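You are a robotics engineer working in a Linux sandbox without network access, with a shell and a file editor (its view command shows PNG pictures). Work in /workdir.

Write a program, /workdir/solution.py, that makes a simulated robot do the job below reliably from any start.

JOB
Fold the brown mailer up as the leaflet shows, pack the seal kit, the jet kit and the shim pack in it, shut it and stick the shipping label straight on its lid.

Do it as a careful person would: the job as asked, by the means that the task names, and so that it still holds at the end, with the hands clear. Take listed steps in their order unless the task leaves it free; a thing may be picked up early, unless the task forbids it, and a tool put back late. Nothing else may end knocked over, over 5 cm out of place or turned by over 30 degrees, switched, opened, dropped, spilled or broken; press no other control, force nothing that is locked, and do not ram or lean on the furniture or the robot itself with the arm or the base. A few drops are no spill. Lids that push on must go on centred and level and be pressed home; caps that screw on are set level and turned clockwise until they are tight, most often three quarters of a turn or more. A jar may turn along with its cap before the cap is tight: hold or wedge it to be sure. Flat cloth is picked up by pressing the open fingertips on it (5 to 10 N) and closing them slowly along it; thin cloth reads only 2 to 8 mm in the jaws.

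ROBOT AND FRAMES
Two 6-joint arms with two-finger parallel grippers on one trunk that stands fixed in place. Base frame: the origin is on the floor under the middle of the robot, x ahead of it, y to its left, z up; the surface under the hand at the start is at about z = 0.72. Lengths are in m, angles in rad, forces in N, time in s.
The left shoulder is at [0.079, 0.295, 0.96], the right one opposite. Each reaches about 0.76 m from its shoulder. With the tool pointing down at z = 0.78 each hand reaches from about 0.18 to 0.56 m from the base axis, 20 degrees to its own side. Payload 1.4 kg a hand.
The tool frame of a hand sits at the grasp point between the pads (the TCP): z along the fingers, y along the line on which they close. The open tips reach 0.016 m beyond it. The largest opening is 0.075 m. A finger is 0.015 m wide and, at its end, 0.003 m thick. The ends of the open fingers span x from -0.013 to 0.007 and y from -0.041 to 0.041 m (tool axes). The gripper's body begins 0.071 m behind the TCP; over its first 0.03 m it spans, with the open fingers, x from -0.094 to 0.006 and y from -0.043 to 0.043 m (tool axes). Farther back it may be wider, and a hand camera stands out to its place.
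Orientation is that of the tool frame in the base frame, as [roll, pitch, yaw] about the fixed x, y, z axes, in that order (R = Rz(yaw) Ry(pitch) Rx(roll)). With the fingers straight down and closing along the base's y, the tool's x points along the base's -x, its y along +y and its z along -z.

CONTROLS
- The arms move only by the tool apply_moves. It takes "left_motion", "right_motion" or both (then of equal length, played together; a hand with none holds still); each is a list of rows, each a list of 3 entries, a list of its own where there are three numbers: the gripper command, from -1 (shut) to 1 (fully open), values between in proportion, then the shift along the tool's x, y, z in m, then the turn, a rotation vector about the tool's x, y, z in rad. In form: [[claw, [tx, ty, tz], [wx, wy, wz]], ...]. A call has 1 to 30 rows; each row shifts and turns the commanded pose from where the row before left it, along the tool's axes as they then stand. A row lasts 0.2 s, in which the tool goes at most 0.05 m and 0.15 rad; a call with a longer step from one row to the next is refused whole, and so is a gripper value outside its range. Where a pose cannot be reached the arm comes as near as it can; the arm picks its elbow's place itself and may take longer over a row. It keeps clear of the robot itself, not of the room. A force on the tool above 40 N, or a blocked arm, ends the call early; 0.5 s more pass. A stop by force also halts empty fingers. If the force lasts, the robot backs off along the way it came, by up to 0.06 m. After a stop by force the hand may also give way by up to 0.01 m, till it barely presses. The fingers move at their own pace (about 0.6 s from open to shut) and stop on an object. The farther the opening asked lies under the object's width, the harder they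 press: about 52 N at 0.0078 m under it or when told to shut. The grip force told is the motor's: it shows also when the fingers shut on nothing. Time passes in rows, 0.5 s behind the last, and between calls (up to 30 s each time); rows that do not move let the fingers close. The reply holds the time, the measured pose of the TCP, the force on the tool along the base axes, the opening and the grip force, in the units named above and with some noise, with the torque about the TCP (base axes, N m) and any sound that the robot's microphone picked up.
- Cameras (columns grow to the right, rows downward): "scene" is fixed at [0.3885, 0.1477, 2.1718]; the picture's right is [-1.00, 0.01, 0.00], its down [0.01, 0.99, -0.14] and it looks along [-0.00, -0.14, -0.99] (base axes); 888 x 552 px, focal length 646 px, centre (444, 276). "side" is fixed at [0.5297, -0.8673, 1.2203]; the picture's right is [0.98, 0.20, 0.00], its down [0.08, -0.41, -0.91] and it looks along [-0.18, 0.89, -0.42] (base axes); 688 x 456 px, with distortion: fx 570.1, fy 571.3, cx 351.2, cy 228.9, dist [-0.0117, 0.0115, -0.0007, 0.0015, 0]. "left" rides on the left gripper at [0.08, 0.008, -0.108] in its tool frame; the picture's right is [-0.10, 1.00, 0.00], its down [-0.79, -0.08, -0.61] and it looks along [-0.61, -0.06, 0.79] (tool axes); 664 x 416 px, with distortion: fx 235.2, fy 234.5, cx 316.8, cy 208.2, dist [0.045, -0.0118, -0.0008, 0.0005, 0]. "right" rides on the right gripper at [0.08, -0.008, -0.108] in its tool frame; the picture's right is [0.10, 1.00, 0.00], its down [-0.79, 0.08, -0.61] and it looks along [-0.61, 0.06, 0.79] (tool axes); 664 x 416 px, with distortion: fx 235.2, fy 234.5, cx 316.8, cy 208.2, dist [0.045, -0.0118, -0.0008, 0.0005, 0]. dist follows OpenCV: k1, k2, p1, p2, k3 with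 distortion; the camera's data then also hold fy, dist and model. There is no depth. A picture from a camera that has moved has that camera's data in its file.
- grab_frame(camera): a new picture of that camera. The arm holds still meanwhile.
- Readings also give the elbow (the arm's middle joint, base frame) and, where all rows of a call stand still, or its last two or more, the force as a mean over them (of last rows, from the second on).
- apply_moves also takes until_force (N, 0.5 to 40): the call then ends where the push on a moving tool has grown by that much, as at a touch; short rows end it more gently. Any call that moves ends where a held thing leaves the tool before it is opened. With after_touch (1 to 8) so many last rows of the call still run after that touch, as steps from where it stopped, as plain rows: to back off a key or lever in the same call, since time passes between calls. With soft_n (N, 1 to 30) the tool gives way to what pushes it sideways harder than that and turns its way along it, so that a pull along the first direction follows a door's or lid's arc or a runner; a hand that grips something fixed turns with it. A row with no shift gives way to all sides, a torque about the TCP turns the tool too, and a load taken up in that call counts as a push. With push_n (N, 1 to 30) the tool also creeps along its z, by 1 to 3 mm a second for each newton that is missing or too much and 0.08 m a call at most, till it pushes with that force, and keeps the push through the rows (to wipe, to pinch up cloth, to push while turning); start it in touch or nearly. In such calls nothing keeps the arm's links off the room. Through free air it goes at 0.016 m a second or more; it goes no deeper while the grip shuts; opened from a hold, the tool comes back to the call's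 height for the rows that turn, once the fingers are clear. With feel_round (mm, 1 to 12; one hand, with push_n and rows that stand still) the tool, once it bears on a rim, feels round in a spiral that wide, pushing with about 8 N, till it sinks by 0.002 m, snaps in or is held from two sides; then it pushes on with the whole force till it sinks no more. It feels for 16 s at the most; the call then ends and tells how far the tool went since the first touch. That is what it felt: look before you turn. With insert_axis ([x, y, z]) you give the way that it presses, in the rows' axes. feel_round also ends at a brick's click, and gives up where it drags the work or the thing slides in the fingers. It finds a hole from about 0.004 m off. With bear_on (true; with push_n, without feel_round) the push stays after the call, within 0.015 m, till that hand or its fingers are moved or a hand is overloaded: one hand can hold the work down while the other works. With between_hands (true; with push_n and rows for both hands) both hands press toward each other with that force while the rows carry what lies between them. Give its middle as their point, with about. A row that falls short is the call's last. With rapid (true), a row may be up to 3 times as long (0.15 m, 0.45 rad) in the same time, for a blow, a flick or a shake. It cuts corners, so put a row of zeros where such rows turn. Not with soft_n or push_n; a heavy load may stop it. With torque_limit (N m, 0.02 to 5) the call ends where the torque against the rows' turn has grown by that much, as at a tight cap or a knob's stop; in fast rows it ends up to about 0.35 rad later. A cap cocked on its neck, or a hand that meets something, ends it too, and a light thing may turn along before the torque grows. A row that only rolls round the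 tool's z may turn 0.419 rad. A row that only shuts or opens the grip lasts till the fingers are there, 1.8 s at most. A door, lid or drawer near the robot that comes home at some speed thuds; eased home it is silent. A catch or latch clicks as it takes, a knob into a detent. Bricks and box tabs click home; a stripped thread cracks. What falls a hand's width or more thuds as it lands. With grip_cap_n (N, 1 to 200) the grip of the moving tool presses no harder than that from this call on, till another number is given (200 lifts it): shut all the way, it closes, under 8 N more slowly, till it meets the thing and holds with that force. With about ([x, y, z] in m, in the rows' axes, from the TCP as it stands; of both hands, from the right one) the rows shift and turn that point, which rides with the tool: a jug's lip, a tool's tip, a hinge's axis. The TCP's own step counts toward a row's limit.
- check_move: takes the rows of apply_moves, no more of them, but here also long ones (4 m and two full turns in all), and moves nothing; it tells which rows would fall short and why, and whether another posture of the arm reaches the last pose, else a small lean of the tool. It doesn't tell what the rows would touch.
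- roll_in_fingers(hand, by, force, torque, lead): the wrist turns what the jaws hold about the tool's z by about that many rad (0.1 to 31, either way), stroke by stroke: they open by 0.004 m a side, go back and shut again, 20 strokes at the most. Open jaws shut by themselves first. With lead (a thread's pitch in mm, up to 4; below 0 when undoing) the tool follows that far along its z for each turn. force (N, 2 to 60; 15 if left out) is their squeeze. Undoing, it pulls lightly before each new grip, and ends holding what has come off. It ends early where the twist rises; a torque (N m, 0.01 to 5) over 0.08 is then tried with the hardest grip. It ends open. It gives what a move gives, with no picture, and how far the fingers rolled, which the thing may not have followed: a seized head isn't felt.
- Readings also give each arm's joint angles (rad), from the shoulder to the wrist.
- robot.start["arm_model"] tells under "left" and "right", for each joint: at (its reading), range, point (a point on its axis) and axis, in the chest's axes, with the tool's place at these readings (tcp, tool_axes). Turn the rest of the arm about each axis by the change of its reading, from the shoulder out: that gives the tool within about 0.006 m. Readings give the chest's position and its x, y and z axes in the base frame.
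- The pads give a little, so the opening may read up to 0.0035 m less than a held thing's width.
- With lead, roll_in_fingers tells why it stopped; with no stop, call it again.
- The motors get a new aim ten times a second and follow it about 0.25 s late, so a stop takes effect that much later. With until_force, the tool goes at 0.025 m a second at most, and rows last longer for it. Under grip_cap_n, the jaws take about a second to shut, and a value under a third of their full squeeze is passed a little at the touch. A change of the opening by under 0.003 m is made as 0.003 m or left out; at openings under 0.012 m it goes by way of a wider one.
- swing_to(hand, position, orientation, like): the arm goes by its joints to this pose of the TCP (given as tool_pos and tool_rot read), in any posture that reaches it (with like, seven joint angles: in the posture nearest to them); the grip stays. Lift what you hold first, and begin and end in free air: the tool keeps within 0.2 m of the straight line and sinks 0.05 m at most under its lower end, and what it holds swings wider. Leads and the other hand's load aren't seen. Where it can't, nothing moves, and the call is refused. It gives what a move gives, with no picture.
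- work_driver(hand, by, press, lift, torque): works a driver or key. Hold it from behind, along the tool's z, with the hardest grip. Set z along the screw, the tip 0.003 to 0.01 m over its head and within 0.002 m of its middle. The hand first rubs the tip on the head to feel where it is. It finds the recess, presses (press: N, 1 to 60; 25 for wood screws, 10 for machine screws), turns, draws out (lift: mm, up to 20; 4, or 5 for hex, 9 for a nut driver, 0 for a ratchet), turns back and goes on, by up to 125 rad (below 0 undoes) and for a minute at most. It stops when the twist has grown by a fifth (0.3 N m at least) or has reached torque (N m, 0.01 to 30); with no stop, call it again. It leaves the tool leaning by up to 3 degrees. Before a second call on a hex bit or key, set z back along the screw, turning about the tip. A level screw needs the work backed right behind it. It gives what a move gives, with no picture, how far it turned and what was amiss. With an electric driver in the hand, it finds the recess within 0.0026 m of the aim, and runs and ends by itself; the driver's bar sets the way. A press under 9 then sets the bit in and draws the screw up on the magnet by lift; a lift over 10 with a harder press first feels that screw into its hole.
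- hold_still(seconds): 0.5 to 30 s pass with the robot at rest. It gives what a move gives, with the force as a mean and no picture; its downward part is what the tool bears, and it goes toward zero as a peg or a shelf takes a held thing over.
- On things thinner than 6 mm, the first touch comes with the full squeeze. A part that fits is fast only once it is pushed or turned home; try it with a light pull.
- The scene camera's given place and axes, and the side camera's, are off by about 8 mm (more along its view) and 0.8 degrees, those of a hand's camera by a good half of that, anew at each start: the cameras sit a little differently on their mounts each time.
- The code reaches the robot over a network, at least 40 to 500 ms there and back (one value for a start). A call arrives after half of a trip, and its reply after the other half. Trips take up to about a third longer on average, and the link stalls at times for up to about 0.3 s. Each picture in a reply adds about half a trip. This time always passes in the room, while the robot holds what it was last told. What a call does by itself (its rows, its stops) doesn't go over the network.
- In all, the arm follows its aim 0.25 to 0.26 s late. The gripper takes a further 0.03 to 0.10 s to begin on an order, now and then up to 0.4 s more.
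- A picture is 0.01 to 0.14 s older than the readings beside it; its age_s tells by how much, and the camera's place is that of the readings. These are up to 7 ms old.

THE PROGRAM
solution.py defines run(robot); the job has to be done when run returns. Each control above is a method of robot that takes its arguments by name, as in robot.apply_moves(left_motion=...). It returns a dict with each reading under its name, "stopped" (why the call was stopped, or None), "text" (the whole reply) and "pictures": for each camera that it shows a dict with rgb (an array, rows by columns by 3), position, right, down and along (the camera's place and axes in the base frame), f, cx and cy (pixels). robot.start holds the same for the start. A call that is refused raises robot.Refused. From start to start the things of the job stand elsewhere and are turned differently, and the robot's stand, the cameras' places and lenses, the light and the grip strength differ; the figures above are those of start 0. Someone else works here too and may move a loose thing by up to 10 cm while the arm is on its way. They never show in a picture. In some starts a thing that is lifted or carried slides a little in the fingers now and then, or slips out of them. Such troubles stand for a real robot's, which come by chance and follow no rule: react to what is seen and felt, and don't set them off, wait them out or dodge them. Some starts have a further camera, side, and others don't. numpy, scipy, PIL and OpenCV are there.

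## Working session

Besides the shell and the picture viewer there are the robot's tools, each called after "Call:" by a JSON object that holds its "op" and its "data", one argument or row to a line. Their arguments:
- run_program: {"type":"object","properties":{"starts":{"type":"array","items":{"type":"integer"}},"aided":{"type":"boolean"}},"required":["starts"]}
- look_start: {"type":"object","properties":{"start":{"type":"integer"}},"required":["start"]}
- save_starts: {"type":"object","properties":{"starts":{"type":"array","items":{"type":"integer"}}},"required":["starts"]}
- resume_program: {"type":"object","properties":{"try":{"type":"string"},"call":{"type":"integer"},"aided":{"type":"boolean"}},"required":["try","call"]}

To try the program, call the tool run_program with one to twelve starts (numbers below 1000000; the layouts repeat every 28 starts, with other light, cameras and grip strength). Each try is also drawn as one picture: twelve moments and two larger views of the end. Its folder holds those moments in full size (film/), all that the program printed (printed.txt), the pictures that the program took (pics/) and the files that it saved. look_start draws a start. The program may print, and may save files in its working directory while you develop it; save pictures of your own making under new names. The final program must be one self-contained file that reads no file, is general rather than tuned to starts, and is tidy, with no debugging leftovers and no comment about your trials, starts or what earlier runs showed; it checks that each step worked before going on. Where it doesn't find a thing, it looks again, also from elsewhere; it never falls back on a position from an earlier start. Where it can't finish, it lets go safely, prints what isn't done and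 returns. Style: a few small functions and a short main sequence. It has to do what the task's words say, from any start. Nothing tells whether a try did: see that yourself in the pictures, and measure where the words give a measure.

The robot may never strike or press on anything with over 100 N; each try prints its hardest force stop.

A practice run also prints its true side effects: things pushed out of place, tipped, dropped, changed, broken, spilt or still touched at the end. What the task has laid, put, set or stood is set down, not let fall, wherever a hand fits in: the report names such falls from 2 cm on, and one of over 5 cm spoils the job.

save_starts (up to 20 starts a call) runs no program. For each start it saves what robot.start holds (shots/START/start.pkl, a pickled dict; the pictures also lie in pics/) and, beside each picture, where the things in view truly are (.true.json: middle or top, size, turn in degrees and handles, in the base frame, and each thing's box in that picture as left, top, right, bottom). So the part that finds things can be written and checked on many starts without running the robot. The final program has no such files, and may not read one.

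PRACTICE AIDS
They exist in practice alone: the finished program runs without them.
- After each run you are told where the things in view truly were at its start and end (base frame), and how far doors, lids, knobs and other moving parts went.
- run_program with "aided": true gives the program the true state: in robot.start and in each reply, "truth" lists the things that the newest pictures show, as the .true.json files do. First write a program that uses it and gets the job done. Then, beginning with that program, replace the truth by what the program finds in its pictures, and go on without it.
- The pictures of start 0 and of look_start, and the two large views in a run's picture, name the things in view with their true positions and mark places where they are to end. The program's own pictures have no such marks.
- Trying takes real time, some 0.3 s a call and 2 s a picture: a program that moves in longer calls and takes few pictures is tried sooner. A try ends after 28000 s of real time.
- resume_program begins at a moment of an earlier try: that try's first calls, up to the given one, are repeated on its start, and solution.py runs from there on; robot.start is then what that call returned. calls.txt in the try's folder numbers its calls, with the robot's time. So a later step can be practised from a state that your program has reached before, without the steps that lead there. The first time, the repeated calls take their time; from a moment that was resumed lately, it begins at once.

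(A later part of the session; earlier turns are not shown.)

```bash
cd /workdir; cat src/e_bot.py src/h_finish.py
```

```text
# ---------------------------------------------------------------- the robot

POSE_SPREAD = {'x': .02, 'y': .02, 'yaw': 4}


def spread_of(name, sigmas):
    return {(name, i): sigma for i, sigma in enumerate(sigmas)}


def angles(name, low, high):
    return [{name: angle} for angle in range(low, high + 1, 5)]


class Bot:
    """The robot, and what it knows: state holds the mailer's pose, its creases' angles and the cameras' corrections."""

    def __init__(self, robot):
        self.robot, self.reply = robot, robot.start
        self.arms = {s: Arm(robot.start, name) for s, name in HAND.items()}
        self.state = {'x': .33, 'y': 0, 'yaw': SQUARE, **dict.fromkeys(PANELS, 0)}
        self.things = {}                    # the poses of the board, the kits and the label
        self.table = self.line = self.board_home = None
        self.busy, self.last = 1, {}        # the hand that moved last, and where each was last sent

    @property
    def pose(self):
        return pose_of(self.state)

    def go(self, ways, poses=(), **options):
        """Move the hands through their waypoints together. These are in the mailer's frame, or in the hand's of poses."""
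        self.busy = next(iter(ways))
        self.play({s: [way.seen_from(dict(poses).get(s, self.pose)) for way in ways[s]] for s in ways}, options)

    def play(self, ways, options):
        """The same in the base frame. It goes on after a stop that only tells that card slid out from between open fingers."""
        plans = {s: self.arms[s].plan(ways[s]) for s in ways}
        n = max(map(len, plans.values()))
        plans = {s: plan + plan[-1:] * (n - len(plan)) for s, plan in plans.items()}
        self.last.update({s: ways[s][-1:] for s in ways})
        for i in range(0, n, 30):
            rows = {HAND[s] + '_motion': self.arms[s].rows(plan[i:i + 30]) for s, plan in plans.items()}
            self.reply = self.robot.apply_moves(**rows, **options)
            if self.reply['stopped'] or 'short' in self.reply['text']:
                reason = self.reply['stopped'] or 'a move fell short'
                self.stay()
                slip = re.search(r'row (\d+) \((\w+) hand\): the held thing left', reason)
                rest = slip and {**self.last, **{s: ways[s][plans[s][min(i + int(slip[1]), n - 1)][-1]:] for s in ways}}
                if slip and rest[1 if slip[2] == 'right' else -1][0].gap:
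                    return self.play(rest, options)
                raise Upset(reason)

    def stay(self):
        """A stop changes both arms' commands: tell them to stay just where they are, so that these are known again."""
        for arm in self.arms.values():
            position, orientation, joints = (self.reply[f'{arm.name}_{key}'] for key in ('tool_pos', 'tool_rot', 'joint angles'))
            arm.reset(self.reply)
            with suppress(self.robot.Refused):
                self.reply = self.robot.swing_to(hand=arm.name, position=position, orientation=orientation, like=joints)

    def move(self, s, ways, pose=None, cap=None):
        """Move one hand; cap limits its squeeze from here on."""
        self.go({s: ways}, {} if pose is None else {s: pose}, **({'grip_cap_n': cap} if cap else {}))

    def reaches(self, s, way):
        way = way.seen_from(self.pose)
        return self.arms[s].solve(way.tip, way.R, self.arms[s].q, 1) is not None

    def can(self, s, ways, pose):
        """Whether the hand could go through these waypoints."""
        arm = self.arms[s]
        try:
            plan = arm.plan([replace(way, give=2).seen_from(pose) for way in ways])
        except Upset:
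            return False
        commands = [arm.told] + [row[1] for row in plan[::-(len(plan) // 30 + 1)][::-1]]
        rows = [[2 * arm.gap / OPEN - 1] + [part.tolist() for part in arm.step(*pair)] for pair in zip(commands, commands[1:])]
        return 'short' not in self.robot.check_move(**{HAND[s] + '_motion': rows})['text']

    def width(self, s):
        return self.reply[HAND[s] + '_grip_width']

    def felt(self, s, finger=None):
        """Where the readings put the fingertips, or the finger on that side, in the mailer's frame."""
        arm, (origin, axes) = self.arms[s], frame(self.pose)
        tip, R = arm.tip(arm.read(self.reply))
        tip, y = axes.T @ (tip - origin), axes.T @ R[:, 1]
        return tip if finger is None else tip + y * np.sign(y @ finger) * self.width(s) / 2

    def here(self, s, shift=(0, 0, 0), pose=None, **options):
        """A waypoint where the hand was last sent, without its push."""
        arm, (origin, axes) = self.arms[s], frame(self.pose if pose is None else pose)
        tip, R = arm.tip(arm.q)
        return at(axes.T @ (tip - origin) + shift, axes.T @ R, **{'gap': arm.gap, **options})

    def rise(self, s, z=.14, pose=None):
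        """Waypoints that ease the hand's push and lift it to at least this height."""
        here = self.here(s, pose=pose, rows=2, give=FREE)
        return [here] * bool(self.arms[s].force.any()) + [here.shifted(Z * max(z - here.tip[2], 0), rows=1)]

    def back_off(self):
        """Let go of everything, draw the fingers out the way they point and lift both hands."""
        for s in self.busy, -self.busy:
            here = self.here(s, rows=3, give=FREE)
            opened = replace(here, gap=min(1.5 * self.width(s) + .02, OPEN))
            with suppress(Upset):
                self.move(s, [here, opened, opened.shifted(-.07 * here.R[:, 2], pace=.015)], cap=200)
            with suppress(Upset):
                self.move(s, self.rise(s, .17))

    def view(self, s=None):
        """A new picture from that hand's camera, or from the scene camera."""
        name, arm = HAND.get(s, 'scene'), self.arms.get(s)
        picture = self.robot.grab_frame(camera=name)['pictures'][name]
        return View(picture, name, arm, arm and arm.read(self.reply)).aim(self.state)

    def travel(self, spots):
        """Take the hands to these waypoints of the base frame, keeping as high as the start or the end."""
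        ways = {s: self.rise(s, spot.tip[2], WORLD) for s, spot in spots.items()}
        for s, spot in spots.items():
            spot = replace(spot, give=FREE)
            ways[s] += [spot.shifted((ways[s][-1].tip - spot.tip) * Z), replace(spot, rows=2)]
        self.go(ways, dict.fromkeys(spots, WORLD))

    def stand_back(self, sides, x, y, z=.17):
        """Take these hands to where their cameras see that place from either side."""
        self.travel({s: at((np.clip(x, .31, .43), np.clip(y - s * .22, -.33, .33), z), rz(SQUARE) @ along(s, 35, 0, 10), .05)
                     for s in sides})

    def look(self, *choices, sides=(1, -1)):
        """Stand back and measure the mailer's pose, and the creases in choices (each a list of ways they may stand)."""
        for ahead, z, span in (0, .17, .12), (-.03, .22, .25):
            self.stand_back(sides, self.state['x'] + ahead, self.state['y'], z)
            state = track([self.view()] + [self.view(s) for s in sides], self.state, choices, span)
            if state:
                self.state = state
                return
        raise GiveUp('the mailer is not to be seen')

    def until(self, done, act, choices, what, tries=3):
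        """Act and look, till the look shows that it is done."""
        for _ in range(tries):
            if done():
                return
            try:
                act()
            except Upset:
                self.back_off()
            self.look(*choices)
            if self.state['base']:
                self.move(1, [at((.165, .02, z), across(1, 10, 10), 0, pace=pace) for z, pace in ((.12, .035), (.004, .008), (.12, .02))])
                self.look(*choices)
        if not done():
            raise GiveUp(what)


def track(views, state, choices, span):
    """The state that fits these pictures, the first of them the scene camera's; None if the mailer isn't in them."""
    def score(guess):
        return sum(likeness(view, guess) for view in views) - .1 * sum(abs(guess[name] - state[name]) for name in PANELS)

    def choose(guess):
        for choice in choices:
            guess = max(({**guess, **folds} for folds in choice), key=score)
        return guess

    def settle(guess):
        pose, _ = search(views[0], views[0].card, outlines(guess), expected, span, expected[2] + np.arange(-30, 31, 3), border=3)
        guess, _ = fit(views, {**guess, **dict(zip(POSE_SPREAD, pose))}, POSE_SPREAD, (12, 8, 5))
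        return fit(views, choose(choose(guess)), {**POSE_SPREAD, **loose, **creases}, (8, 5, 3, 3))

    expected, creases = pose_of(state), {name: 8 for choice in choices for name in choice[0]}
    loose = {key: sigma for view in views for key, sigma in spread_of(view.name, [.0007] * 3 + [.15] * 3).items()}
    guesses = [{**state, 'base': 0}, choose({**state, 'base': 0})]
    if 20 < guesses[1]['back wall'] < 60:
        guesses.append({**guesses[1], 'base': guesses[1]['back wall']})
    new, agreeing = max(map(settle, guesses), key=lambda result: score(result[0]))
    return {key: state[key] if key in loose else new[key] for key in state} if sum(agreeing) > 40 else None


def likeness(view, state):
    """How much card, less how much table, the model covers in a picture; card counts less where a panel's shade is uneven."""
    card, shade = view.aim(state).card[::2, ::2], view.shade[::2, ::2]
    numbers = np.zeros(card.shape, np.uint8)
    panels = sorted((place(outline, pose_of(state)) for outline in outlines(state)), key=lambda p: -np.linalg.norm(p.mean(0) - view.eye))
    for i, panel in enumerate(panels):
        cv2.fillPoly(numbers, [np.round(view.project(panel) * 8).astype(np.int32)], i + 1, cv2.LINE_8, 4)
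    covered = numbers > 0
    card, shade, numbers = card[covered], shade[covered], numbers[covered]
    weight = np.maximum(card, 0)
    means = np.bincount(numbers, weight * shade) / (np.bincount(numbers, weight) + 1e-6)
    return (card - weight * np.minimum(((shade - means[numbers]) / .5) ** 2, 1)).sum()
# ---------------------------------------------------------------- packing, shutting, labelling

SLOTS = {'seal kit': .054, 'jet kit': -.055, 'shim pack': 0}
GATE = (-.25, -.02, .12)                    # the way to and from the box leads round its left wing


def kit_grip(bot, kit):
    """How the left hand is to stand at this kit, in the kit's frame."""
    pose = bot.things[kit]
    ray = pose[:2] - shoulder(-1)
    bearing = np.degrees(np.arctan2(ray[1], ray[0])) - pose[2]
    direction = bearing - 10 + wrap(10 - bearing, 180)
    for tilt in 0, 8, 16, 24:
        for way in direction, direction + 180:
            R = heading(way, 32, tilt * np.sign(wrap(bearing - way)))
            if bot.can(-1, [at((0, 0, .12), R), at(rz(bearing) @ (.012, 0, .015), R)], pose):
                return R
    raise GiveUp(f'the {kit} is out of reach')


def fetch_kit(bot, kit):
    """Pick the kit up; gives the hand's waypoint at it."""
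    gap = KITS[kit][1] + .022
    bot.move(-1, bot.rise(-1, .12) + [at(GATE, across(1, 0, 32), gap)])
    R = kit_grip(bot, kit)
    bot.move(-1, [at((0, 0, .115), R, gap), at((0, 0, .115), R, gap, rows=2)], bot.things[kit])
    on_board = cv2.pointPolygonTest(place(BOARD[0], bot.things['board'])[:, :2].astype(np.float32), bot.things[kit][:2], False) > 0
    seen = find_kit(bot.view(-1), kit, bot.things[kit], .03, PLANK * on_board)
    if seen is None or np.linalg.norm(seen[:2] - bot.things[kit][:2]) > .025:
        raise Upset(f'the {kit} is not where it was')
    bot.things[kit] = np.array([*seen[:2], bot.things[kit][2] + wrap(seen[2] - bot.things[kit][2], 180)])
    down = at((0, 0, PLANK * on_board + .004), R, gap, pace=.01)
    bot.move(-1, [down.shifted(.03 * Z, pace=.02), down.shifted(.03 * Z, rows=2), down, replace(down, rows=3),
                  replace(down, gap=0, rows=6)], bot.things[kit], cap=15)
    if abs(bot.width(-1) - KITS[kit][1]) > .008:
        raise Upset(f'missed the {kit}')
    return down


def stow_kit(bot, kit, down):
    u, gap = SLOTS[kit], KITS[kit][1] + .007
    R, z = across(1, -12 * np.sign(u), 32), .012 if u else .016
    bot.move(-1, [down.shifted(.03 * Z, gap=0, pace=.015), down.shifted(.1 * Z, gap=0, pace=.035)], bot.things[kit])
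    bot.move(-1, [at(GATE, R, 0), at((u, -.003, .105), R, 0), at((u, -.003, .105), R, 0, rows=2)])
    bot.move(-1, [at((u, -.003, .035), R, 0, pace=.02), at((u, -.003, z), R, 0, pace=.008), at((u, -.003, z), R, 0, rows=2),
                  at((u, -.003, z), R, gap, rows=4)])
    bot.move(-1, [at((u, -.003, .04), R, gap, pace=.015), at((u, -.003, .11), R, gap), at((-.17, -.003, .12), R, gap)], cap=200)


def packed(bot, kit):
    """Whether the kit, as last seen, lies in the box."""
    u, v, _ = rz(-bot.state['yaw']) @ (bot.things[kit] - bot.pose)
    return abs(u) < .085 and abs(v) < .045


def pack(bot):
    survey(bot, *KITS)
    for kit in KITS:
        def act():
            try:
                stow_kit(bot, kit, fetch_kit(bot, kit))
            except Upset:
                if abs(bot.width(-1) - KITS[kit][1]) < .008 and not bot.arms[-1].gap:
                    bot.move(-1, [bot.here(-1, (0, 0, .02 - bot.here(-1).tip[2]), pace=.01)])
                bot.back_off()
            survey(bot, *KITS)

        bot.until(lambda: packed(bot, kit), act, [], f'the {kit} does not go in', 4)


def tuck_grip(bot, s, angle=0, gap=0, r=.044, u=.012, **options):
    return pinch('tuck', {**bot.state, 'back wall': 90, 'tuck': angle}, s * u, .2515 + r,
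                 -V * cos(40) - s * U * sin(40), V * sin(40) - s * U * cos(40), gap, **options)


def take_tuck(bot, s):
    """Hold the upright lid by its tuck flap, and press the box down by it."""
    opened = tuck_grip(bot, s, 0, .045)
    bot.move(s, bot.rise(s, .16) + [at((s * .16, 0, .26), opened.R, .045), tuck_grip(bot, s, 0, .045, .085, .045), replace(opened, rows=4),
                                    replace(opened, rows=2), tuck_grip(bot, s, rows=4), tuck_grip(bot, s, force=-8 * Z)], cap=200)
    if not .001 < bot.width(s) < .007:
        raise Upset('missed the tuck flap')


def leave_tuck(bot, s):
    bot.move(s, [tuck_grip(bot, s, rows=2), tuck_grip(bot, s, 0, .045, rows=3), tuck_grip(bot, s, 0, .045, .085, .055),
                 at((s * .2, 0, .24), along(s, 50), .05)])


def fold_wing(bot, s):
    """Sweep the wing forward with one finger, then squeeze it against the lid so that it stays folded."""
    name = HAND[s] + ' wing'

    def finger(u, v, gap=.052, z=.142, **options):
        return at((s * u, v, z), along(s, 57), gap, -V, **options)

    def arc(a):
        return finger(.0915 + .046 * cos(a) + .003 * sin(a), .0615 - .046 * sin(a) + .005 * cos(a),
                      force=-3 * (V * cos(a) + s * U * sin(a)), pace=.012)

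    def squeeze(gap, u=.055, **options):
        return finger(u, np.interp(gap, [.04, .052, OPEN], [.063, .0675, .072]) - gap, gap, **options)

    def act():
        take_tuck(bot, -s)
        bot.move(s, [finger(.18, 0, z=.19), finger(.18, .078, z=.175), finger(.14, .078)])
        bot.move(s, [arc(a) for a in (0, 20, 40, 60, 75, 90)])
        bot.move(s, [finger(.055, .0155, force=-3 * s * U, pace=.012), finger(.055, .0155, force=-3 * s * U)])
        bot.move(s, [squeeze(gap) for gap in np.linspace(.047, .027, 5)] + [squeeze(.027, rows=8)])
        bot.move(s, [squeeze(gap) for gap in (.037, .047, .06, OPEN, OPEN)] + [squeeze(OPEN, .1, pace=.015), squeeze(OPEN, .17)])
        bot.state[name] = 84
        leave_tuck(bot, -s)

    bot.until(lambda: bot.state[name] > 70, act, [angles(name, 0, 110), angles('lid', -20, 20)], f'the {name} does not fold')


def shut_lid(bot):
    """The right hand bends the tuck flap and leads it in behind the front wall; the left hand presses the lid down."""
    def guide(lid, tuck, lean=45, gap=.03, share=1., height=0, r=.044, **options):
        normal = .23 / r * share
        tangent, a = (.24 * bool(share) - normal * (.119 * cos(tuck) + r)) / (.119 * sin(tuck)), lid + tuck
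        tip = on_panel('tuck', {'back wall': 90, 'lid': lid, 'tuck': tuck}, .012, .2515 + r, -HALF - height)
        return at(tip, along(1, 20, lean), gap, V, **options,
                  force=normal * (-V * cos(a) - Z * sin(a)) + tangent * (Z * cos(a) - V * sin(a)))

    def bear(lid, force=0, height=0, **options):
        return at(on_panel('lid', {'back wall': 90, 'lid': lid}, -.015, .1666, -HALF) + height * Z, along(-1, 45, -8), 0,
                  force=-force * (Z + .3 * V * cos(lid)), **options)

    def act():
        lid, tuck = bot.state['lid'], bot.state['tuck']
        if tuck < 30:
            take_tuck(bot, 1)
            bot.state['tuck'] = 55
            bot.move(1, [tuck_grip(bot, 1, a, force=-4 * Z) for a in np.linspace(0, 75, 6)])
            bot.move(1, [guide(2, 80, 72, .016, rows=2), guide(5, 92, 58), guide(15, 95, 48)])
        else:
            over = guide(lid, tuck, share=0, height=.035)
            bot.move(1, bot.rise(1, over.tip[2]) + [over, guide(lid, tuck, share=0, height=.004, pace=.012), guide(lid + 5, 90, share=.8)])
        bot.move(1, [guide(max(lid, 30), 92, share=.8, pace=.012)] + [guide(45, 88, share=.65, pace=.012)] * 2)
        bot.state['lid'] = 45
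        bot.look([{'lid': 45, 'tuck': 88}, {'lid': 35, 'tuck': 88}, {'lid': 10, 'tuck': 55}], sides=(-1,))
        bot.state['tuck'] = 55
        if bot.state['lid'] < 30:
            raise Upset('the tuck flap slipped off the finger')
        bot.move(-1, [bear(45, rows=3).shifted((-.12, .02, .08)), bear(45, 0, .04), bear(45, 0, .008, pace=.015), bear(48, 4, pace=.006)])
        bot.go({1: [guide(47, 100, pace=.008), guide(49, 114, pace=.008), guide(49, 114)], -1: [bear(48, 4), bear(49, 6)]})
        bot.go({1: [guide(58, 113, rows=3), guide(68, 110, rows=3)], -1: [bear(58, 8, rows=3), bear(68, 9, rows=3)]})
        bot.go({1: [bot.here(1, (0, -.015, .01), rows=2), bot.here(1, (.02, -.03, .08), rows=3)],
                -1: [bear(75, 12, rows=2), bear(90, 16, rows=6)]})
        bot.move(-1, [bear(90, rows=2), bear(90, 0, .08)])
        bot.state.update({'lid': 90, 'tuck': 90, 'left wing': 90, 'right wing': 90})

    choices = [[{'lid': lid, 'tuck': 55 if lid < 65 else 90} for lid in range(0, 91, 5)]]
    bot.until(lambda: bot.state['lid'] > 84, act, choices, 'the lid does not stay shut', 4)


LABEL_SPOT = np.array([.02, 0, 90])         # the label's pose on the lid, as the leaflet shows it


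def label_grip(x, z, gap, pitch, yaw, **options):
    return at((x, 0, z), rz(yaw) @ level(pitch), gap, **options)


def peel_label(bot):
    """Pinch the label where it stands out from the feeder, and lift it off. Gives the fingers' pitch and yaw against it."""
    for tries_left in 1, 0:
        ray = bot.things['label'][:2] - shoulder(1)
        stand = (*bot.things['label'][:2], np.degrees(np.arctan2(ray[1], ray[0])))
        over = at((-.03, 0, FEEDER_TOP + .09), heading(0, np.interp(np.linalg.norm(ray), [.45, .6], [20, 40])), .03)
        bot.move(1, bot.rise(1, .17, stand) + [over, replace(over, rows=2)], stand)
        seen = find_label(bot.view(1), bot.things['label'], .03)
        if seen is not None:
            break
        if not tries_left:
            raise GiveUp('the label is not to be seen')
        survey(bot, 'label')

    def ways(pitch, yaw):
        return [label_grip(x, FEEDER_TOP + z, gap, pitch, yaw, **options) for x, z, gap, options in [
            (-.065, .09, .03, {}), (-.065, .015, .03, {}), (-.033, 0, .03, {'pace': .012}), (-.033, 0, .03, {'rows': 3}),
            (-.033, 0, 0, {'rows': 4}), (-.04, .015, 0, {'pace': .005}), (-.05, .09, 0, {})]]

    grips = sorted(((pitch, yaw) for pitch in (25, 32, 40, 46) for yaw in range(0, -41, -10)), key=lambda g: g[0] - g[1])
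    grip = next((grip for grip in grips if bot.can(1, ways(*grip), seen)), None)
    if grip is None:
        raise GiveUp('the label is out of reach')
    bot.move(1, ways(*grip), seen, cap=200)
    return grip


def on_lid(bot):
    return np.array([*place((*LABEL_SPOT[:2], 0), bot.pose)[:2], bot.state['yaw'] + LABEL_SPOT[2]])


def aim_label(bot, hold):
    """Hold the label over the lid and see how it sits in the fingers. Gives the pose to lead the hand by."""
    target = on_lid(bot)
    bot.move(1, [hold(-.033, .08), hold(-.033, .05), hold(-.033, .05, rows=3)], target)
    seen = find_label(bot.view(), target, .03, LID_TOP + .044)
    if seen is None:
        raise Upset('the label is not in the hand')
    twist = wrap(target[2] - seen[2], 180)
    return np.array([*(target + rz(twist) @ (target - seen))[:2], target[2] + twist])


def dab(v, z=0, force=0, u=0, **options):
    return at((LABEL_SPOT[0] + u, v, LID_TOP + z), along(-1, 50, -22, 25), 0, force=-force * Z, **options)


def wipe(v, z=0, force=0, drag=0, **options):
    return at((LABEL_SPOT[0], v, LID_TOP + z), along(1, 25, 0, 45), 0, force=-force * Z - drag * V, **options)


def stick_label(bot):
    """The right hand lays the label on; the left presses it down and holds it while the right slides out and wipes."""
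    def hold(x, z, gap=0, steeper=0, **options):
        return label_grip(x, LID_TOP + z, gap, max(pitch + 8, 36) + steeper, yaw, **options)

    pitch, yaw = peel_label(bot)
    pose = aim_label(bot, hold)
    bot.move(1, [hold(-.03, .025, pace=.008), hold(-.033, .004, pace=.006), hold(-.033, .004, rows=3)], pose)
    bot.move(-1, [dab(.035, .06), dab(.035, .015), dab(.035, pace=.008), dab(.035, 0, 8, rows=3), dab(.035, .01, rows=2),
                  dab(.018, .01), dab(.018, rows=2), dab(.018, 0, 8, rows=3), dab(.018, .01, rows=2),
                  dab(0, .01), dab(0, rows=2), dab(0, 0, 14, rows=3)])
    bot.move(1, [hold(-.033, .006, .01, rows=3), hold(-.055, .006, .01, 4, pace=.005), hold(-.055, .006, .01, 4, rows=3)], pose)
    bot.move(1, [hold(-.07, .006, .01, 12, pace=.01), hold(-.07, .025, .01, 12), hold(-.07, .035, .01, 12).shifted(-.07 * V)], pose)
    bot.move(1, [wipe(-.04, .06).shifted(.07 * U)])
    bot.move(-1, [dab(0, rows=3), dab(0, .02, pace=.01), dab(0, .05, u=-.08), dab(0, .012, u=-.08), dab(0, u=-.08, pace=.008),
                  dab(0, 0, 15, u=-.08)])
    bot.move(1, [wipe(.02, .05), wipe(.035, .015), wipe(.035, pace=.008), wipe(.035, 0, 6), wipe(-.041, 0, 6, 5, pace=.008),
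                 wipe(-.041, 0, 6, 5, rows=2), wipe(-.041, rows=2), wipe(-.041, .06)])
    bot.move(-1, [dab(0, u=-.08, rows=3), dab(0, .08, u=-.15)])
    bot.look(angles('lid', 60, 95))
    seen = find_label(bot.view(), on_lid(bot), .05, LID_TOP)
    if seen is None or not near(np.array([*seen[:2], on_lid(bot)[2] + wrap(seen[2] - on_lid(bot)[2], 180)]), on_lid(bot), .015, 8):
        raise GiveUp('the label does not lie straight on the lid')


# ---------------------------------------------------------------- the job

def both_sides(step):
    return lambda bot: [step(bot, s) for s in HAND]


STEPS = [
    ('find the things', size_up),
    ('slide the board out of the way', park_board),
    ('lay the blank square', lambda bot: bring_mailer(bot, np.clip(table_front(bot) + .15, .31, .335))),
    ('crease the inner walls', both_sides(bend_inner_wall)),
    ('fold the back ears', both_sides(fold_back_ear)),
    ('crease the back wall', crease_back_wall),
    ('fold the front wall', fold_front_wall),
    ('fold the front ears', both_sides(fold_front_ear)),
    ('square the blank again', lambda bot: bring_mailer(bot, .395, rolling_y(bot))),
    ('roll the left side', fold_left_side),
    ('roll the right side', fold_right_side),
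    ('stand the box ready', bring_box),
    ('pack the kits', pack),
    ('fold the wings', both_sides(fold_wing)),
    ('shut the lid', shut_lid),
    ('stick the label on', stick_label),
    ('put the board back', put_board_back)]


def run(robot):
    bot = Bot(robot)
    for i, (_, step) in enumerate(STEPS):
        try:
            step(bot)
        except (GiveUp, Upset, robot.Refused) as reason:
            bot.back_off()
            print(f'Stopped: {reason}. Not done:', '; '.join(name for name, _ in STEPS[i:]))
            return
```

```bash
cd /workdir; cat src/g_fold.py
```

```text
# ---------------------------------------------------------------- folding

def press(bot, s, u, v, R, gap, force):
    """Hold the blank down with the fingertips."""
    bot.move(s, bot.rise(s, .12) + [at((u, v, .12), R, gap), at((u, v, .018), R, gap), at((u, v, .003), R, gap, pace=.01),
                                    at((u, v, .003), R, gap, force=-force * Z)])


def straddle(bot, s, hinge, out, length, top, cap=12):
    """Raise a flap that lies flat: one finger bears on its crease, the other grips its edge, and the hand tips over."""
    gap, push = min(OPEN, length + .012), .012

    def lean(angle):
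        aside = max(0, -angle) * slant
        return across(s, angle, aside) if out[0] else along(s, aside, angle)

    def outer(d, z, angle=7, **options):
        return at(hinge + out * d + Z * z, lean(angle), gap, out, **options)

    def inner(angle, **options):
        return at(hinge + out * (length - gap - push) + Z * .0027, lean(angle), gap, -out, **options)

    for slant in .35, .5, .65, .8, .95:
        if bot.reaches(s, inner(-top).shifted(-.012 * out + .015 * Z)):
            break
    bot.move(s, bot.rise(s, .1) + [outer(length + .008, .08), outer(length + .008, .012),
                                   outer(length + .008, -.001, force=-2 * Z, pace=.008)])
    for force in np.arange(3, 13, 1.5):
        bot.move(s, [outer(length - push, -.001, force=-2 * Z - force * out, rows=2)])
        slid = length - (bot.felt(s, out) - hinge) @ out
        if slid > .003:
            break
    hinge = hinge - slid * out
    seated = inner(2, force=-19 * Z - 2 * out, rows=3)
    seated.contact *= .3
    try:
        bot.move(s, [seated, replace(seated, gap=gap - .005)], cap=cap)
        tipped = inner(-top, force=-19 * Z, grip=0)
        bot.move(s, [inner(a, force=-19 * Z - out, grip=gap - .008) for a in (2, -4)] +
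                 [inner(-10, force=-19 * Z, grip=0), tipped, replace(tipped, rows=2)])
        bot.move(s, [inner(-top, force=-8 * Z, grip=OPEN, rows=2), inner(-top, grip=OPEN)], cap=200)
    except Upset:
        bot.move(s, [bot.here(s, gap=OPEN, rows=2)], cap=200)
    bot.move(s, [bot.here(s, .015 * Z), outer(length + .006, .06, 5, grip=OPEN)])


def bend_inner_wall(bot, s):
    name = HAND[s] + ' inner wall'

    def act():
        straddle(bot, s, np.array([s * .181, 0, 0]), s * U, .0695 * cos(bot.state[name] * .8), 36)
        bot.state[name] += 11

    bot.until(lambda: bot.state[name] > 17, act, [angles(name, 0, 60)], f'the {name} does not lift', 5)


def fold_over(bot, s, hinge, out, length, lean):
    """Get a finger under a lifted ear, and sweep the ear right over and flat."""
    def finger(d, z, angle, gap=OPEN, **options):
        return at(hinge + out * d + Z * z, lean(angle), gap, out, **options)

    def push(a):
        return 3.2 * (Z * cos(a) - out * sin(a))

    def arc(a, angle=10, gap=.038, share=1., **options):
        r = length - .022
        return finger(r * cos(a) + HALF * sin(a), HALF + r * sin(a) - HALF * cos(a), angle, gap, force=share * push(a), **options)

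    bot.move(s, [finger(length + .008, .1, 25), finger(length + .008, .03, 25), finger(length + .006, .005, 30),
                 finger(length - .016, .006, 30, pace=.012, force=.5 * push(60)),
                 finger(length * cos(40) - .013, length * sin(40) - .018, 30, pace=.012, force=.8 * push(50)),
                 arc(60, 25, .05, pace=.012), arc(85, 15, pace=.015, rows=2)])
    bot.move(s, [arc(a) for a in (100, 115, 130)])
    bot.move(s, [arc(145), arc(160), arc(178, share=1.8, rows=4)])
    bot.move(s, [arc(165, share=.5, rows=2), arc(140, share=.3), finger(-.022, .1, 10, .038)])


def fold_back_ear(bot, s):
    name, hinge = HAND[s] + ' back ear', np.array([s * .1, .09, 0])

    def act():
        if bot.state[name] < 9:
            straddle(bot, s, hinge, s * U, .058, 40, 10)
            bot.state[name] += 12
        else:
            press(bot, -s, -s * .06, .06, along(-s, 22), OPEN, 20)
            fold_over(bot, s, hinge, s * U, .058, lambda a: across(s, a, max(0, a - 5) * .8))
            bot.state[name] = 92

    bot.until(lambda: bot.state[name] > 72, act, [angles(name, 0, 130)], f'the {name} does not fold', 6)


def ear_grip(s, wall, front, gap=0, down=0, inward=0, **options):
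    """The hand at a back ear, with the back wall at that angle."""
    tip = np.array([s * .099, .0615, HALF]) + .054 * (V * cos(wall + 45) + Z * sin(wall + 45))
    return at(tip, across(s, 0, front), gap, force=-down * Z - s * inward * U, **options)


def take_ear(bot, s, wall, front, aside=0):
    opened = ear_grip(s, wall, front, .06).shifted(s * aside * U)
    over = opened.shifted(.05 * Z - .01 * V, R=across(s, 0, front + 8))
    bot.move(s, bot.rise(s) + [over.shifted(.02 * Z), over, opened, replace(opened, rows=2), ear_grip(s, wall, front, rows=4)], cap=200)
    if not .001 < bot.width(s) < .006:
        raise Upset('missed the ear')


def turn_wall(s, start, end, front):
    return [ear_grip(s, a, front + a - start + 4 * min(1, (a - start) / 10), down=4) for a in np.linspace(start, end, 6)]


def leave_ear(bot, s):
    bot.move(s, [bot.here(s, gap=.03, rows=3), bot.here(s, (s * .01, -.03, .05), gap=.03)])


def front_wall_x(bot):
    """Where the blank must lie for a finger to reach the table in front of it."""
    return max(.4, table_front(bot) + .16)


def rolling_y(bot):
    """Nearer to the robot the feeder is less in the way, and the blank lies more to the middle."""
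    return min(bot.line, max(.02, bot.line - .038))


def crease_back_wall(bot):
    """Stand the back wall up by its ears, hand over hand, so that it stays part of the way up, and slide the blank on."""
    def act():
        take_ear(bot, 1, bot.state['back wall'], -6)
        bot.move(1, turn_wall(1, bot.state['back wall'], 48, -6))
        bot.state['back wall'] = 46
        take_ear(bot, -1, 46, 4, .012)
        bot.state.update(zip(POSE_SPREAD, (front_wall_x(bot), bot.line, SQUARE)))
        bot.go({s: [ear_grip(s, 47, front, down=1, rows=rows) for rows in (8, 2)] for s, front in ((1, 45), (-1, 5))})
        leave_ear(bot, 1)
        bot.move(-1, turn_wall(-1, 46, 90, 4))
        bot.move(1, bot.rise(1) + [at((.2, .02, .14), across(1, 15, 15), .06)])
        bot.move(-1, [ear_grip(-1, a, a - 42, down=4) for a in (80, 70, 60, 50)])
        leave_ear(bot, -1)
        bot.state['back wall'] = 39

    choices = [angles('back wall', 0, 70)] + [angles(side + ' back ear', 60, 120) for side in HAND.values()]
    bot.until(lambda: bot.state['back wall'] > 27, act, choices, 'the back wall does not rise')


def pinch(name, folds, u, v, toward, back, gap=0, z=0, **options):
    """The jaws about a panel at (u, v) of the flat blank; the fingers point toward, the hand's back points back."""
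    R, t = panel_frames(folds)[name]
    return at(t + R @ [u, v, z], R @ np.c_[-back, np.cross(back, toward), toward], gap, **options)


def overfold_front_wall(bot, s):
    """Pinch the lifted front wall, turn it inwards and press it down on the base, so that it springs back to upright."""
    def grip(a, gap=0, lag=0, **options):
        way = pinch('front wall', {'front wall': a}, s * .03, -.1175, V * cos(15) - s * U * sin(15), -s * U * cos(15) - V * sin(15))
        return at(way.tip, rx(lag) @ way.R, gap, -V * sin(a) - Z * cos(a), **options)

    def bear(a, lean, force, back=0, gap=.032, **options):
        return at(on_panel('front wall', {'front wall': a}, s * .03, -.1175, -HALF), rx(41 - lean) @ grip(131).R, gap, -V,
                  force=-force * Z + back * V, **options)

    start = max(bot.state['front wall'], 58)
    if bot.state['front wall'] < 50:
        bot.move(s, bot.rise(s) + [at((s * .03, v, z), grip(58).R, .05, -V, pace=pace)
                                   for v, z, pace in ((-.142, .06, .035), (-.135, .013, .02), (-.118, .011, .008))])
        bot.move(s, [grip(a, lag=a - 58, rows=2) for a in (30, 45, 58)] + [grip(58, rows=2, force=-4 * Z)])
    else:
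        opened = replace(grip(start), gap=.04)
        bot.move(s, bot.rise(s) + [opened.shifted(.05 * Z), opened, replace(opened, rows=3), grip(start, rows=4)])
    if not .001 < bot.width(s) < .007:
        raise Upset('missed the front wall')
    bot.move(s, [grip(a, force=-5 * Z) for a in np.linspace(start, 90, 4)[1:]])
    pulled = grip(90, force=-2 * Z - 2 * V, pace=.02)
    bot.move(s, [pulled, replace(pulled, rows=2)], (max(.345, table_front(bot) + .085), rolling_y(bot), bot.state['yaw']))
    x, y, _ = place(bot.felt(s) - grip(90).tip, bot.pose)
    bot.state.update({'x': x, 'y': y, 'front wall': 129})
    bot.move(s, [grip(a, force=-6 * Z) for a in (90, 100, 110, 120, 131, 131)])
    bot.look(sides=(-s,))
    press(bot, -s, -s * .117, .036, across(-s, 0, 18), OPEN, 20)
    bot.state.update({'front wall': 92, 'left front ear': -40, 'right front ear': -40})
    bot.move(s, [bear(131, 41, 6, 3.5, 0, rows=2), bear(133, 41, 6, 4, .01, rows=2), bear(136, 38, 7, 4.5, .02, rows=2)])
    bot.move(s, [bear(139, 28, 9, 4.5), bear(141, 10, 14, 5)])
    bot.move(s, [bear(146, 8, 24, 5, rows=2), bear(150, 8, 32, 4, rows=2), bear(152, 8, 32, 3, rows=10)])
    for a in 160, 168:
        bot.move(s, [bear(a, 8, 30, 2, rows=15)])
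    bot.move(s, [bear(165, 8, 12, 1, rows=2), bear(150, 8, 4, 1), bear(130, 8, 2, 1), bear(110, 5, 1, 1), bear(92, 0, 0),
                 bear(84, 0, 0, 0, .05), at((s * .03, -.0615, .13), bear(88, 0, 0).R, .05)])


def fold_front_wall(bot):
    def act():
        if bot.state['front wall'] > 16:
            if bot.state['x'] < .428:
                bring_mailer(bot, .442)
            return overfold_front_wall(bot, s)
        if not front_wall_x(bot) - .014 < bot.state['x'] < .445:
            bring_mailer(bot, front_wall_x(bot))
        straddle(bot, s, np.array([s * .04, -.0615, 0]), -V, .071 - bot.state['front wall'] / 4000, 38)
        bot.state['front wall'] += 11

    s = 1 if bot.line < .01 else -1
    choices = [angles('front wall', 0, 120), [{side + ' front ear': a for side in HAND.values()} for a in range(-70, 11, 10)]]
    bot.until(lambda: bot.state['front wall'] > 87, act, choices, 'the front wall does not stay up', 7)


def fold_front_ear(bot, s):
    name = HAND[s] + ' front ear'

    def grip(a, gap=0, depth=.018, r=.038, **options):
        wall = np.interp(a, [24, 50], [bot.state['front wall'], min(bot.state['front wall'], 87)])
        return pinch(name, {'front wall': wall, name: a}, s * (.1 + r), depth - .13, V, s * U, gap, **options)

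    def act():
        press(bot, -s, -s * .155, 0, across(-s, 0, 10), .03, 12)
        start = max(bot.state[name], 24)
        if bot.state[name] < 0:
            bot.move(s, [grip(20, OPEN, depth, .014, z=-.028, pace=pace) for depth, pace in ((-.06, .035), (.018, .02))])
            bot.move(s, [grip(20, .06, z=-.004), grip(24, rows=4)])
        else:
            bot.move(s, [grip(start, .06, -.06), grip(start, .06), grip(start, .06, rows=3), grip(start, rows=4)])
        if not .001 < bot.width(s) < .007:
            raise Upset('missed the ear')
        bot.move(s, [grip(a, force=-1.5 * Z) for a in np.linspace(start, 165, 11)] + [grip(165, rows=8)])
        bot.move(s, [grip(a) for a in np.linspace(165, 95, 5)] + [grip(95, .03, rows=3), grip(95, .03, -.05)])
        bot.state[name] = 91

    bot.until(lambda: bot.state[name] > 70, act, [angles(name, -70, 125), angles('front wall', 75, 100)], f'the {name} does not fold')


def side_folds(s, outer, top, inner):
    return {f'{HAND[s]} {name}': a for name, a in (('outer wall', outer), ('wall top', top), ('inner wall', inner))}


def roll_finger(s, outer, bend, lean, gap, r=.038, normal=3, tangent=0):
    """The inner finger on the inner wall's outside, r from its crease, while the side is rolled up."""
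    top, slope, share = np.interp(bend, [0, 55, 140, 180], [0, 14, 95, 90]), outer + bend, np.clip((outer - 15) / 60, 0, 1)
    tip = on_panel(HAND[s] + ' inner wall', side_folds(s, outer, top, bend - top), s * (.181 + r), -.015 + .023 * share, -HALF)
    force = normal * (Z * cos(slope) - s * U * sin(slope)) + tangent * (Z * sin(slope) + s * U * cos(slope))
    return at(tip + s * U * .003 * np.clip((180 - slope) / 60, 0, 1), across(s, lean, 25 + 14 * share), gap, -s * U,
              force=force, pace=.014)


def roll_side(bot, s, holder, anchor):
    """Scoop the side up and roll its inner wall over the ears. holder(wall, push) gives the other hand's waypoint."""
    def scoop(u, z, **options):
        return at((s * u, -.015, z), across(s, 42, 25), 0, **options)

    inward = -s * U
    bot.go({s: [scoop(.2635, .1), scoop(.2655, .014), scoop(.2635, .006, rows=2), scoop(.2385, .006, pace=.012),
                scoop(.2215, .018, pace=.01, force=1.5 * Z + 2 * inward), scoop(.2035, .03, pace=.012, force=2 * Z + 2 * inward)],
            -s: [holder(85, 0)] * 3 + [holder(85, 2)]}, {-s: anchor})
    for wall, push, stages in [
            (85, 3, [(15, 45, 38, 0), (25, 42, 34, 0), (35, 42, 30, 0), (50, 42, 25, 0, .034), (65, 40, 20, 0, .03), (78, 42, 15, .03, .026)]),
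            (86, 4, [(88, 55, 10, .05, .026, 4), (90, 75, 8, .06, .028, 5, 1)]),
            (88, 4, [(90, 95, 6, .065, .034, 5, 1), (90, 115, 4, .065, .042, 5, 1)]),
            (89, 0, [(90, 130, 2, .06, .046, 4), (90, 145, 0, .05, .05, 4)]),
            (89, 0, [(90, 160, -2, .035, .052, 3), (90, 172, -4, .02, .052, 1)])]:
        bot.go({s: [roll_finger(s, *stage) for stage in stages], -s: [holder(wall, push)]}, {-s: anchor})
    bot.state.update({**side_folds(s, 90, 85, 95), 'back wall': 90, 'front wall': 90})


def latch_side(bot, s):
    """Squeeze the double wall to bring its tabs over their slots, and press it down with the palm till they click."""
    def clamp(gap, force=0, z=.015, v=.022, rows=1):
        return at((s * .102, v, z), across(s, -4, 40), gap, force=-force * Z, palm=.09, rows=rows)

    bot.move(s, [clamp(.02, 0, .02, rows=2), clamp(0, 0, .02, rows=6)], cap=25)
    if bot.width(s) > .02:
        raise Upset('the inner wall did not go in')
    bot.move(s, [clamp(.014, 0, .02, rows=3), clamp(.014, rows=2), clamp(.014, 10, rows=3)])
    for force, gap in [(force, gap) for force in (18, 24, 28, 31, 34) for gap in (0, .014)]:
        if 'click' in bot.reply['text']:
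            break
        bot.move(s, [clamp(.014 - gap, force), clamp(gap, force, rows=6)], cap=28)
    bot.move(s, [clamp(bot.arms[s].gap, rows=3), clamp(.03, rows=3), clamp(.03, 0, .1, -.02)], cap=200)


def side_choices(s):
    return [[side_folds(s, *folds) for folds in [(90, 85, 95), (0, 0, 20), (15, 5, 30), (35, 20, 45), (50, 40, 60), (70, 55, 80)]],
            angles('back wall', 30, 95)]


def side_stands(bot, s):
    return bot.state[HAND[s] + ' outer wall'] > 80 and bot.state['back wall'] > 80


def fold_left_side(bot):
    """The right hand holds the back wall up by its right ear while the left hand rolls the left side."""
    def act():
        anchor, start = bot.pose, bot.state['back wall']
        take_ear(bot, 1, start, start - 41)
        bot.move(1, turn_wall(1, start, 82, start - 41))
        bot.state['back wall'] = 83
        bot.look(angles('back wall', 70, 95), sides=(-1,))
        roll_side(bot, -1, lambda wall, push: ear_grip(1, wall, wall - 38, down=4, inward=push, rows=3), anchor)
        latch_side(bot, -1)
        bot.move(1, [ear_grip(1, 89, 51, .03, rows=3), ear_grip(1, 89, 51, .03).shifted((0, -.03, .08))], anchor)

    bot.until(lambda: side_stands(bot, -1), act, side_choices(-1), 'the left side does not lock', 2)


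def wall_grip(gap=0, z=.035, **options):
    return at((-.101, .005, z), across(-1, -3, 32), gap, **options)


def take_wall(bot):
    bot.move(-1, bot.rise(-1) + [wall_grip(.04, .11), wall_grip(.04), wall_grip(.04, rows=2), wall_grip(rows=5)], cap=10)
    if not .005 < bot.width(-1) < .016:
        raise Upset('missed the side wall')


def carry_box(bot, target):
    """Slide the box, which the left hand holds by its side wall."""
    poses = path(bot.pose, target, 3)
    if not near(poses[0], target, .008, 2):
        ways = [wall_grip(force=-1.5 * Z, pace=.012, rows=2).seen_from(pose) for pose in [*poses, poses[-1]]]
        bot.state.update(zip(POSE_SPREAD, poses[-1]))
        bot.move(-1, [way.shifted(-TABLE * Z) for way in ways], WORLD)


def leave_wall(bot, pose=None):
    bot.move(-1, [wall_grip(rows=2), wall_grip(.04, rows=3), wall_grip(.04, .11)], pose, cap=200)


def fold_right_side(bot):
    """The left hand holds the finished side, clear of the feeder, while the right hand rolls the right side."""
    def act():
        take_wall(bot)
        x, y = rim_of(FEEDER, bot.things['label'])
        carry_box(bot, np.array([.395, max(bot.line, (y + np.interp(x, [.43, .46, .5, .7], [.44, .38, .38, .18])).max()), SQUARE]))
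        anchor = bot.pose
        bot.move(-1, [wall_grip(force=-8 * Z)])
        bot.look(sides=(1,))
        roll_side(bot, 1, lambda wall, push: wall_grip(force=-8 * Z + .6 * push * U, rows=3), anchor)
        latch_side(bot, 1)
        leave_wall(bot, anchor)

    bot.until(lambda: side_stands(bot, 1), act, side_choices(1), 'the right side does not lock', 2)


def bring_box(bot):
    """Stand the box where both hands reach it well."""
    target = np.array([.415, 0, SQUARE])

    def act():
        bot.stand_back([1], *target[:2])
        take_wall(bot)
        carry_box(bot, target)
        leave_wall(bot)

    bot.until(lambda: near(bot.pose, target, .012, 4), act, [angles('lid', -20, 20)], 'the box does not move')
```

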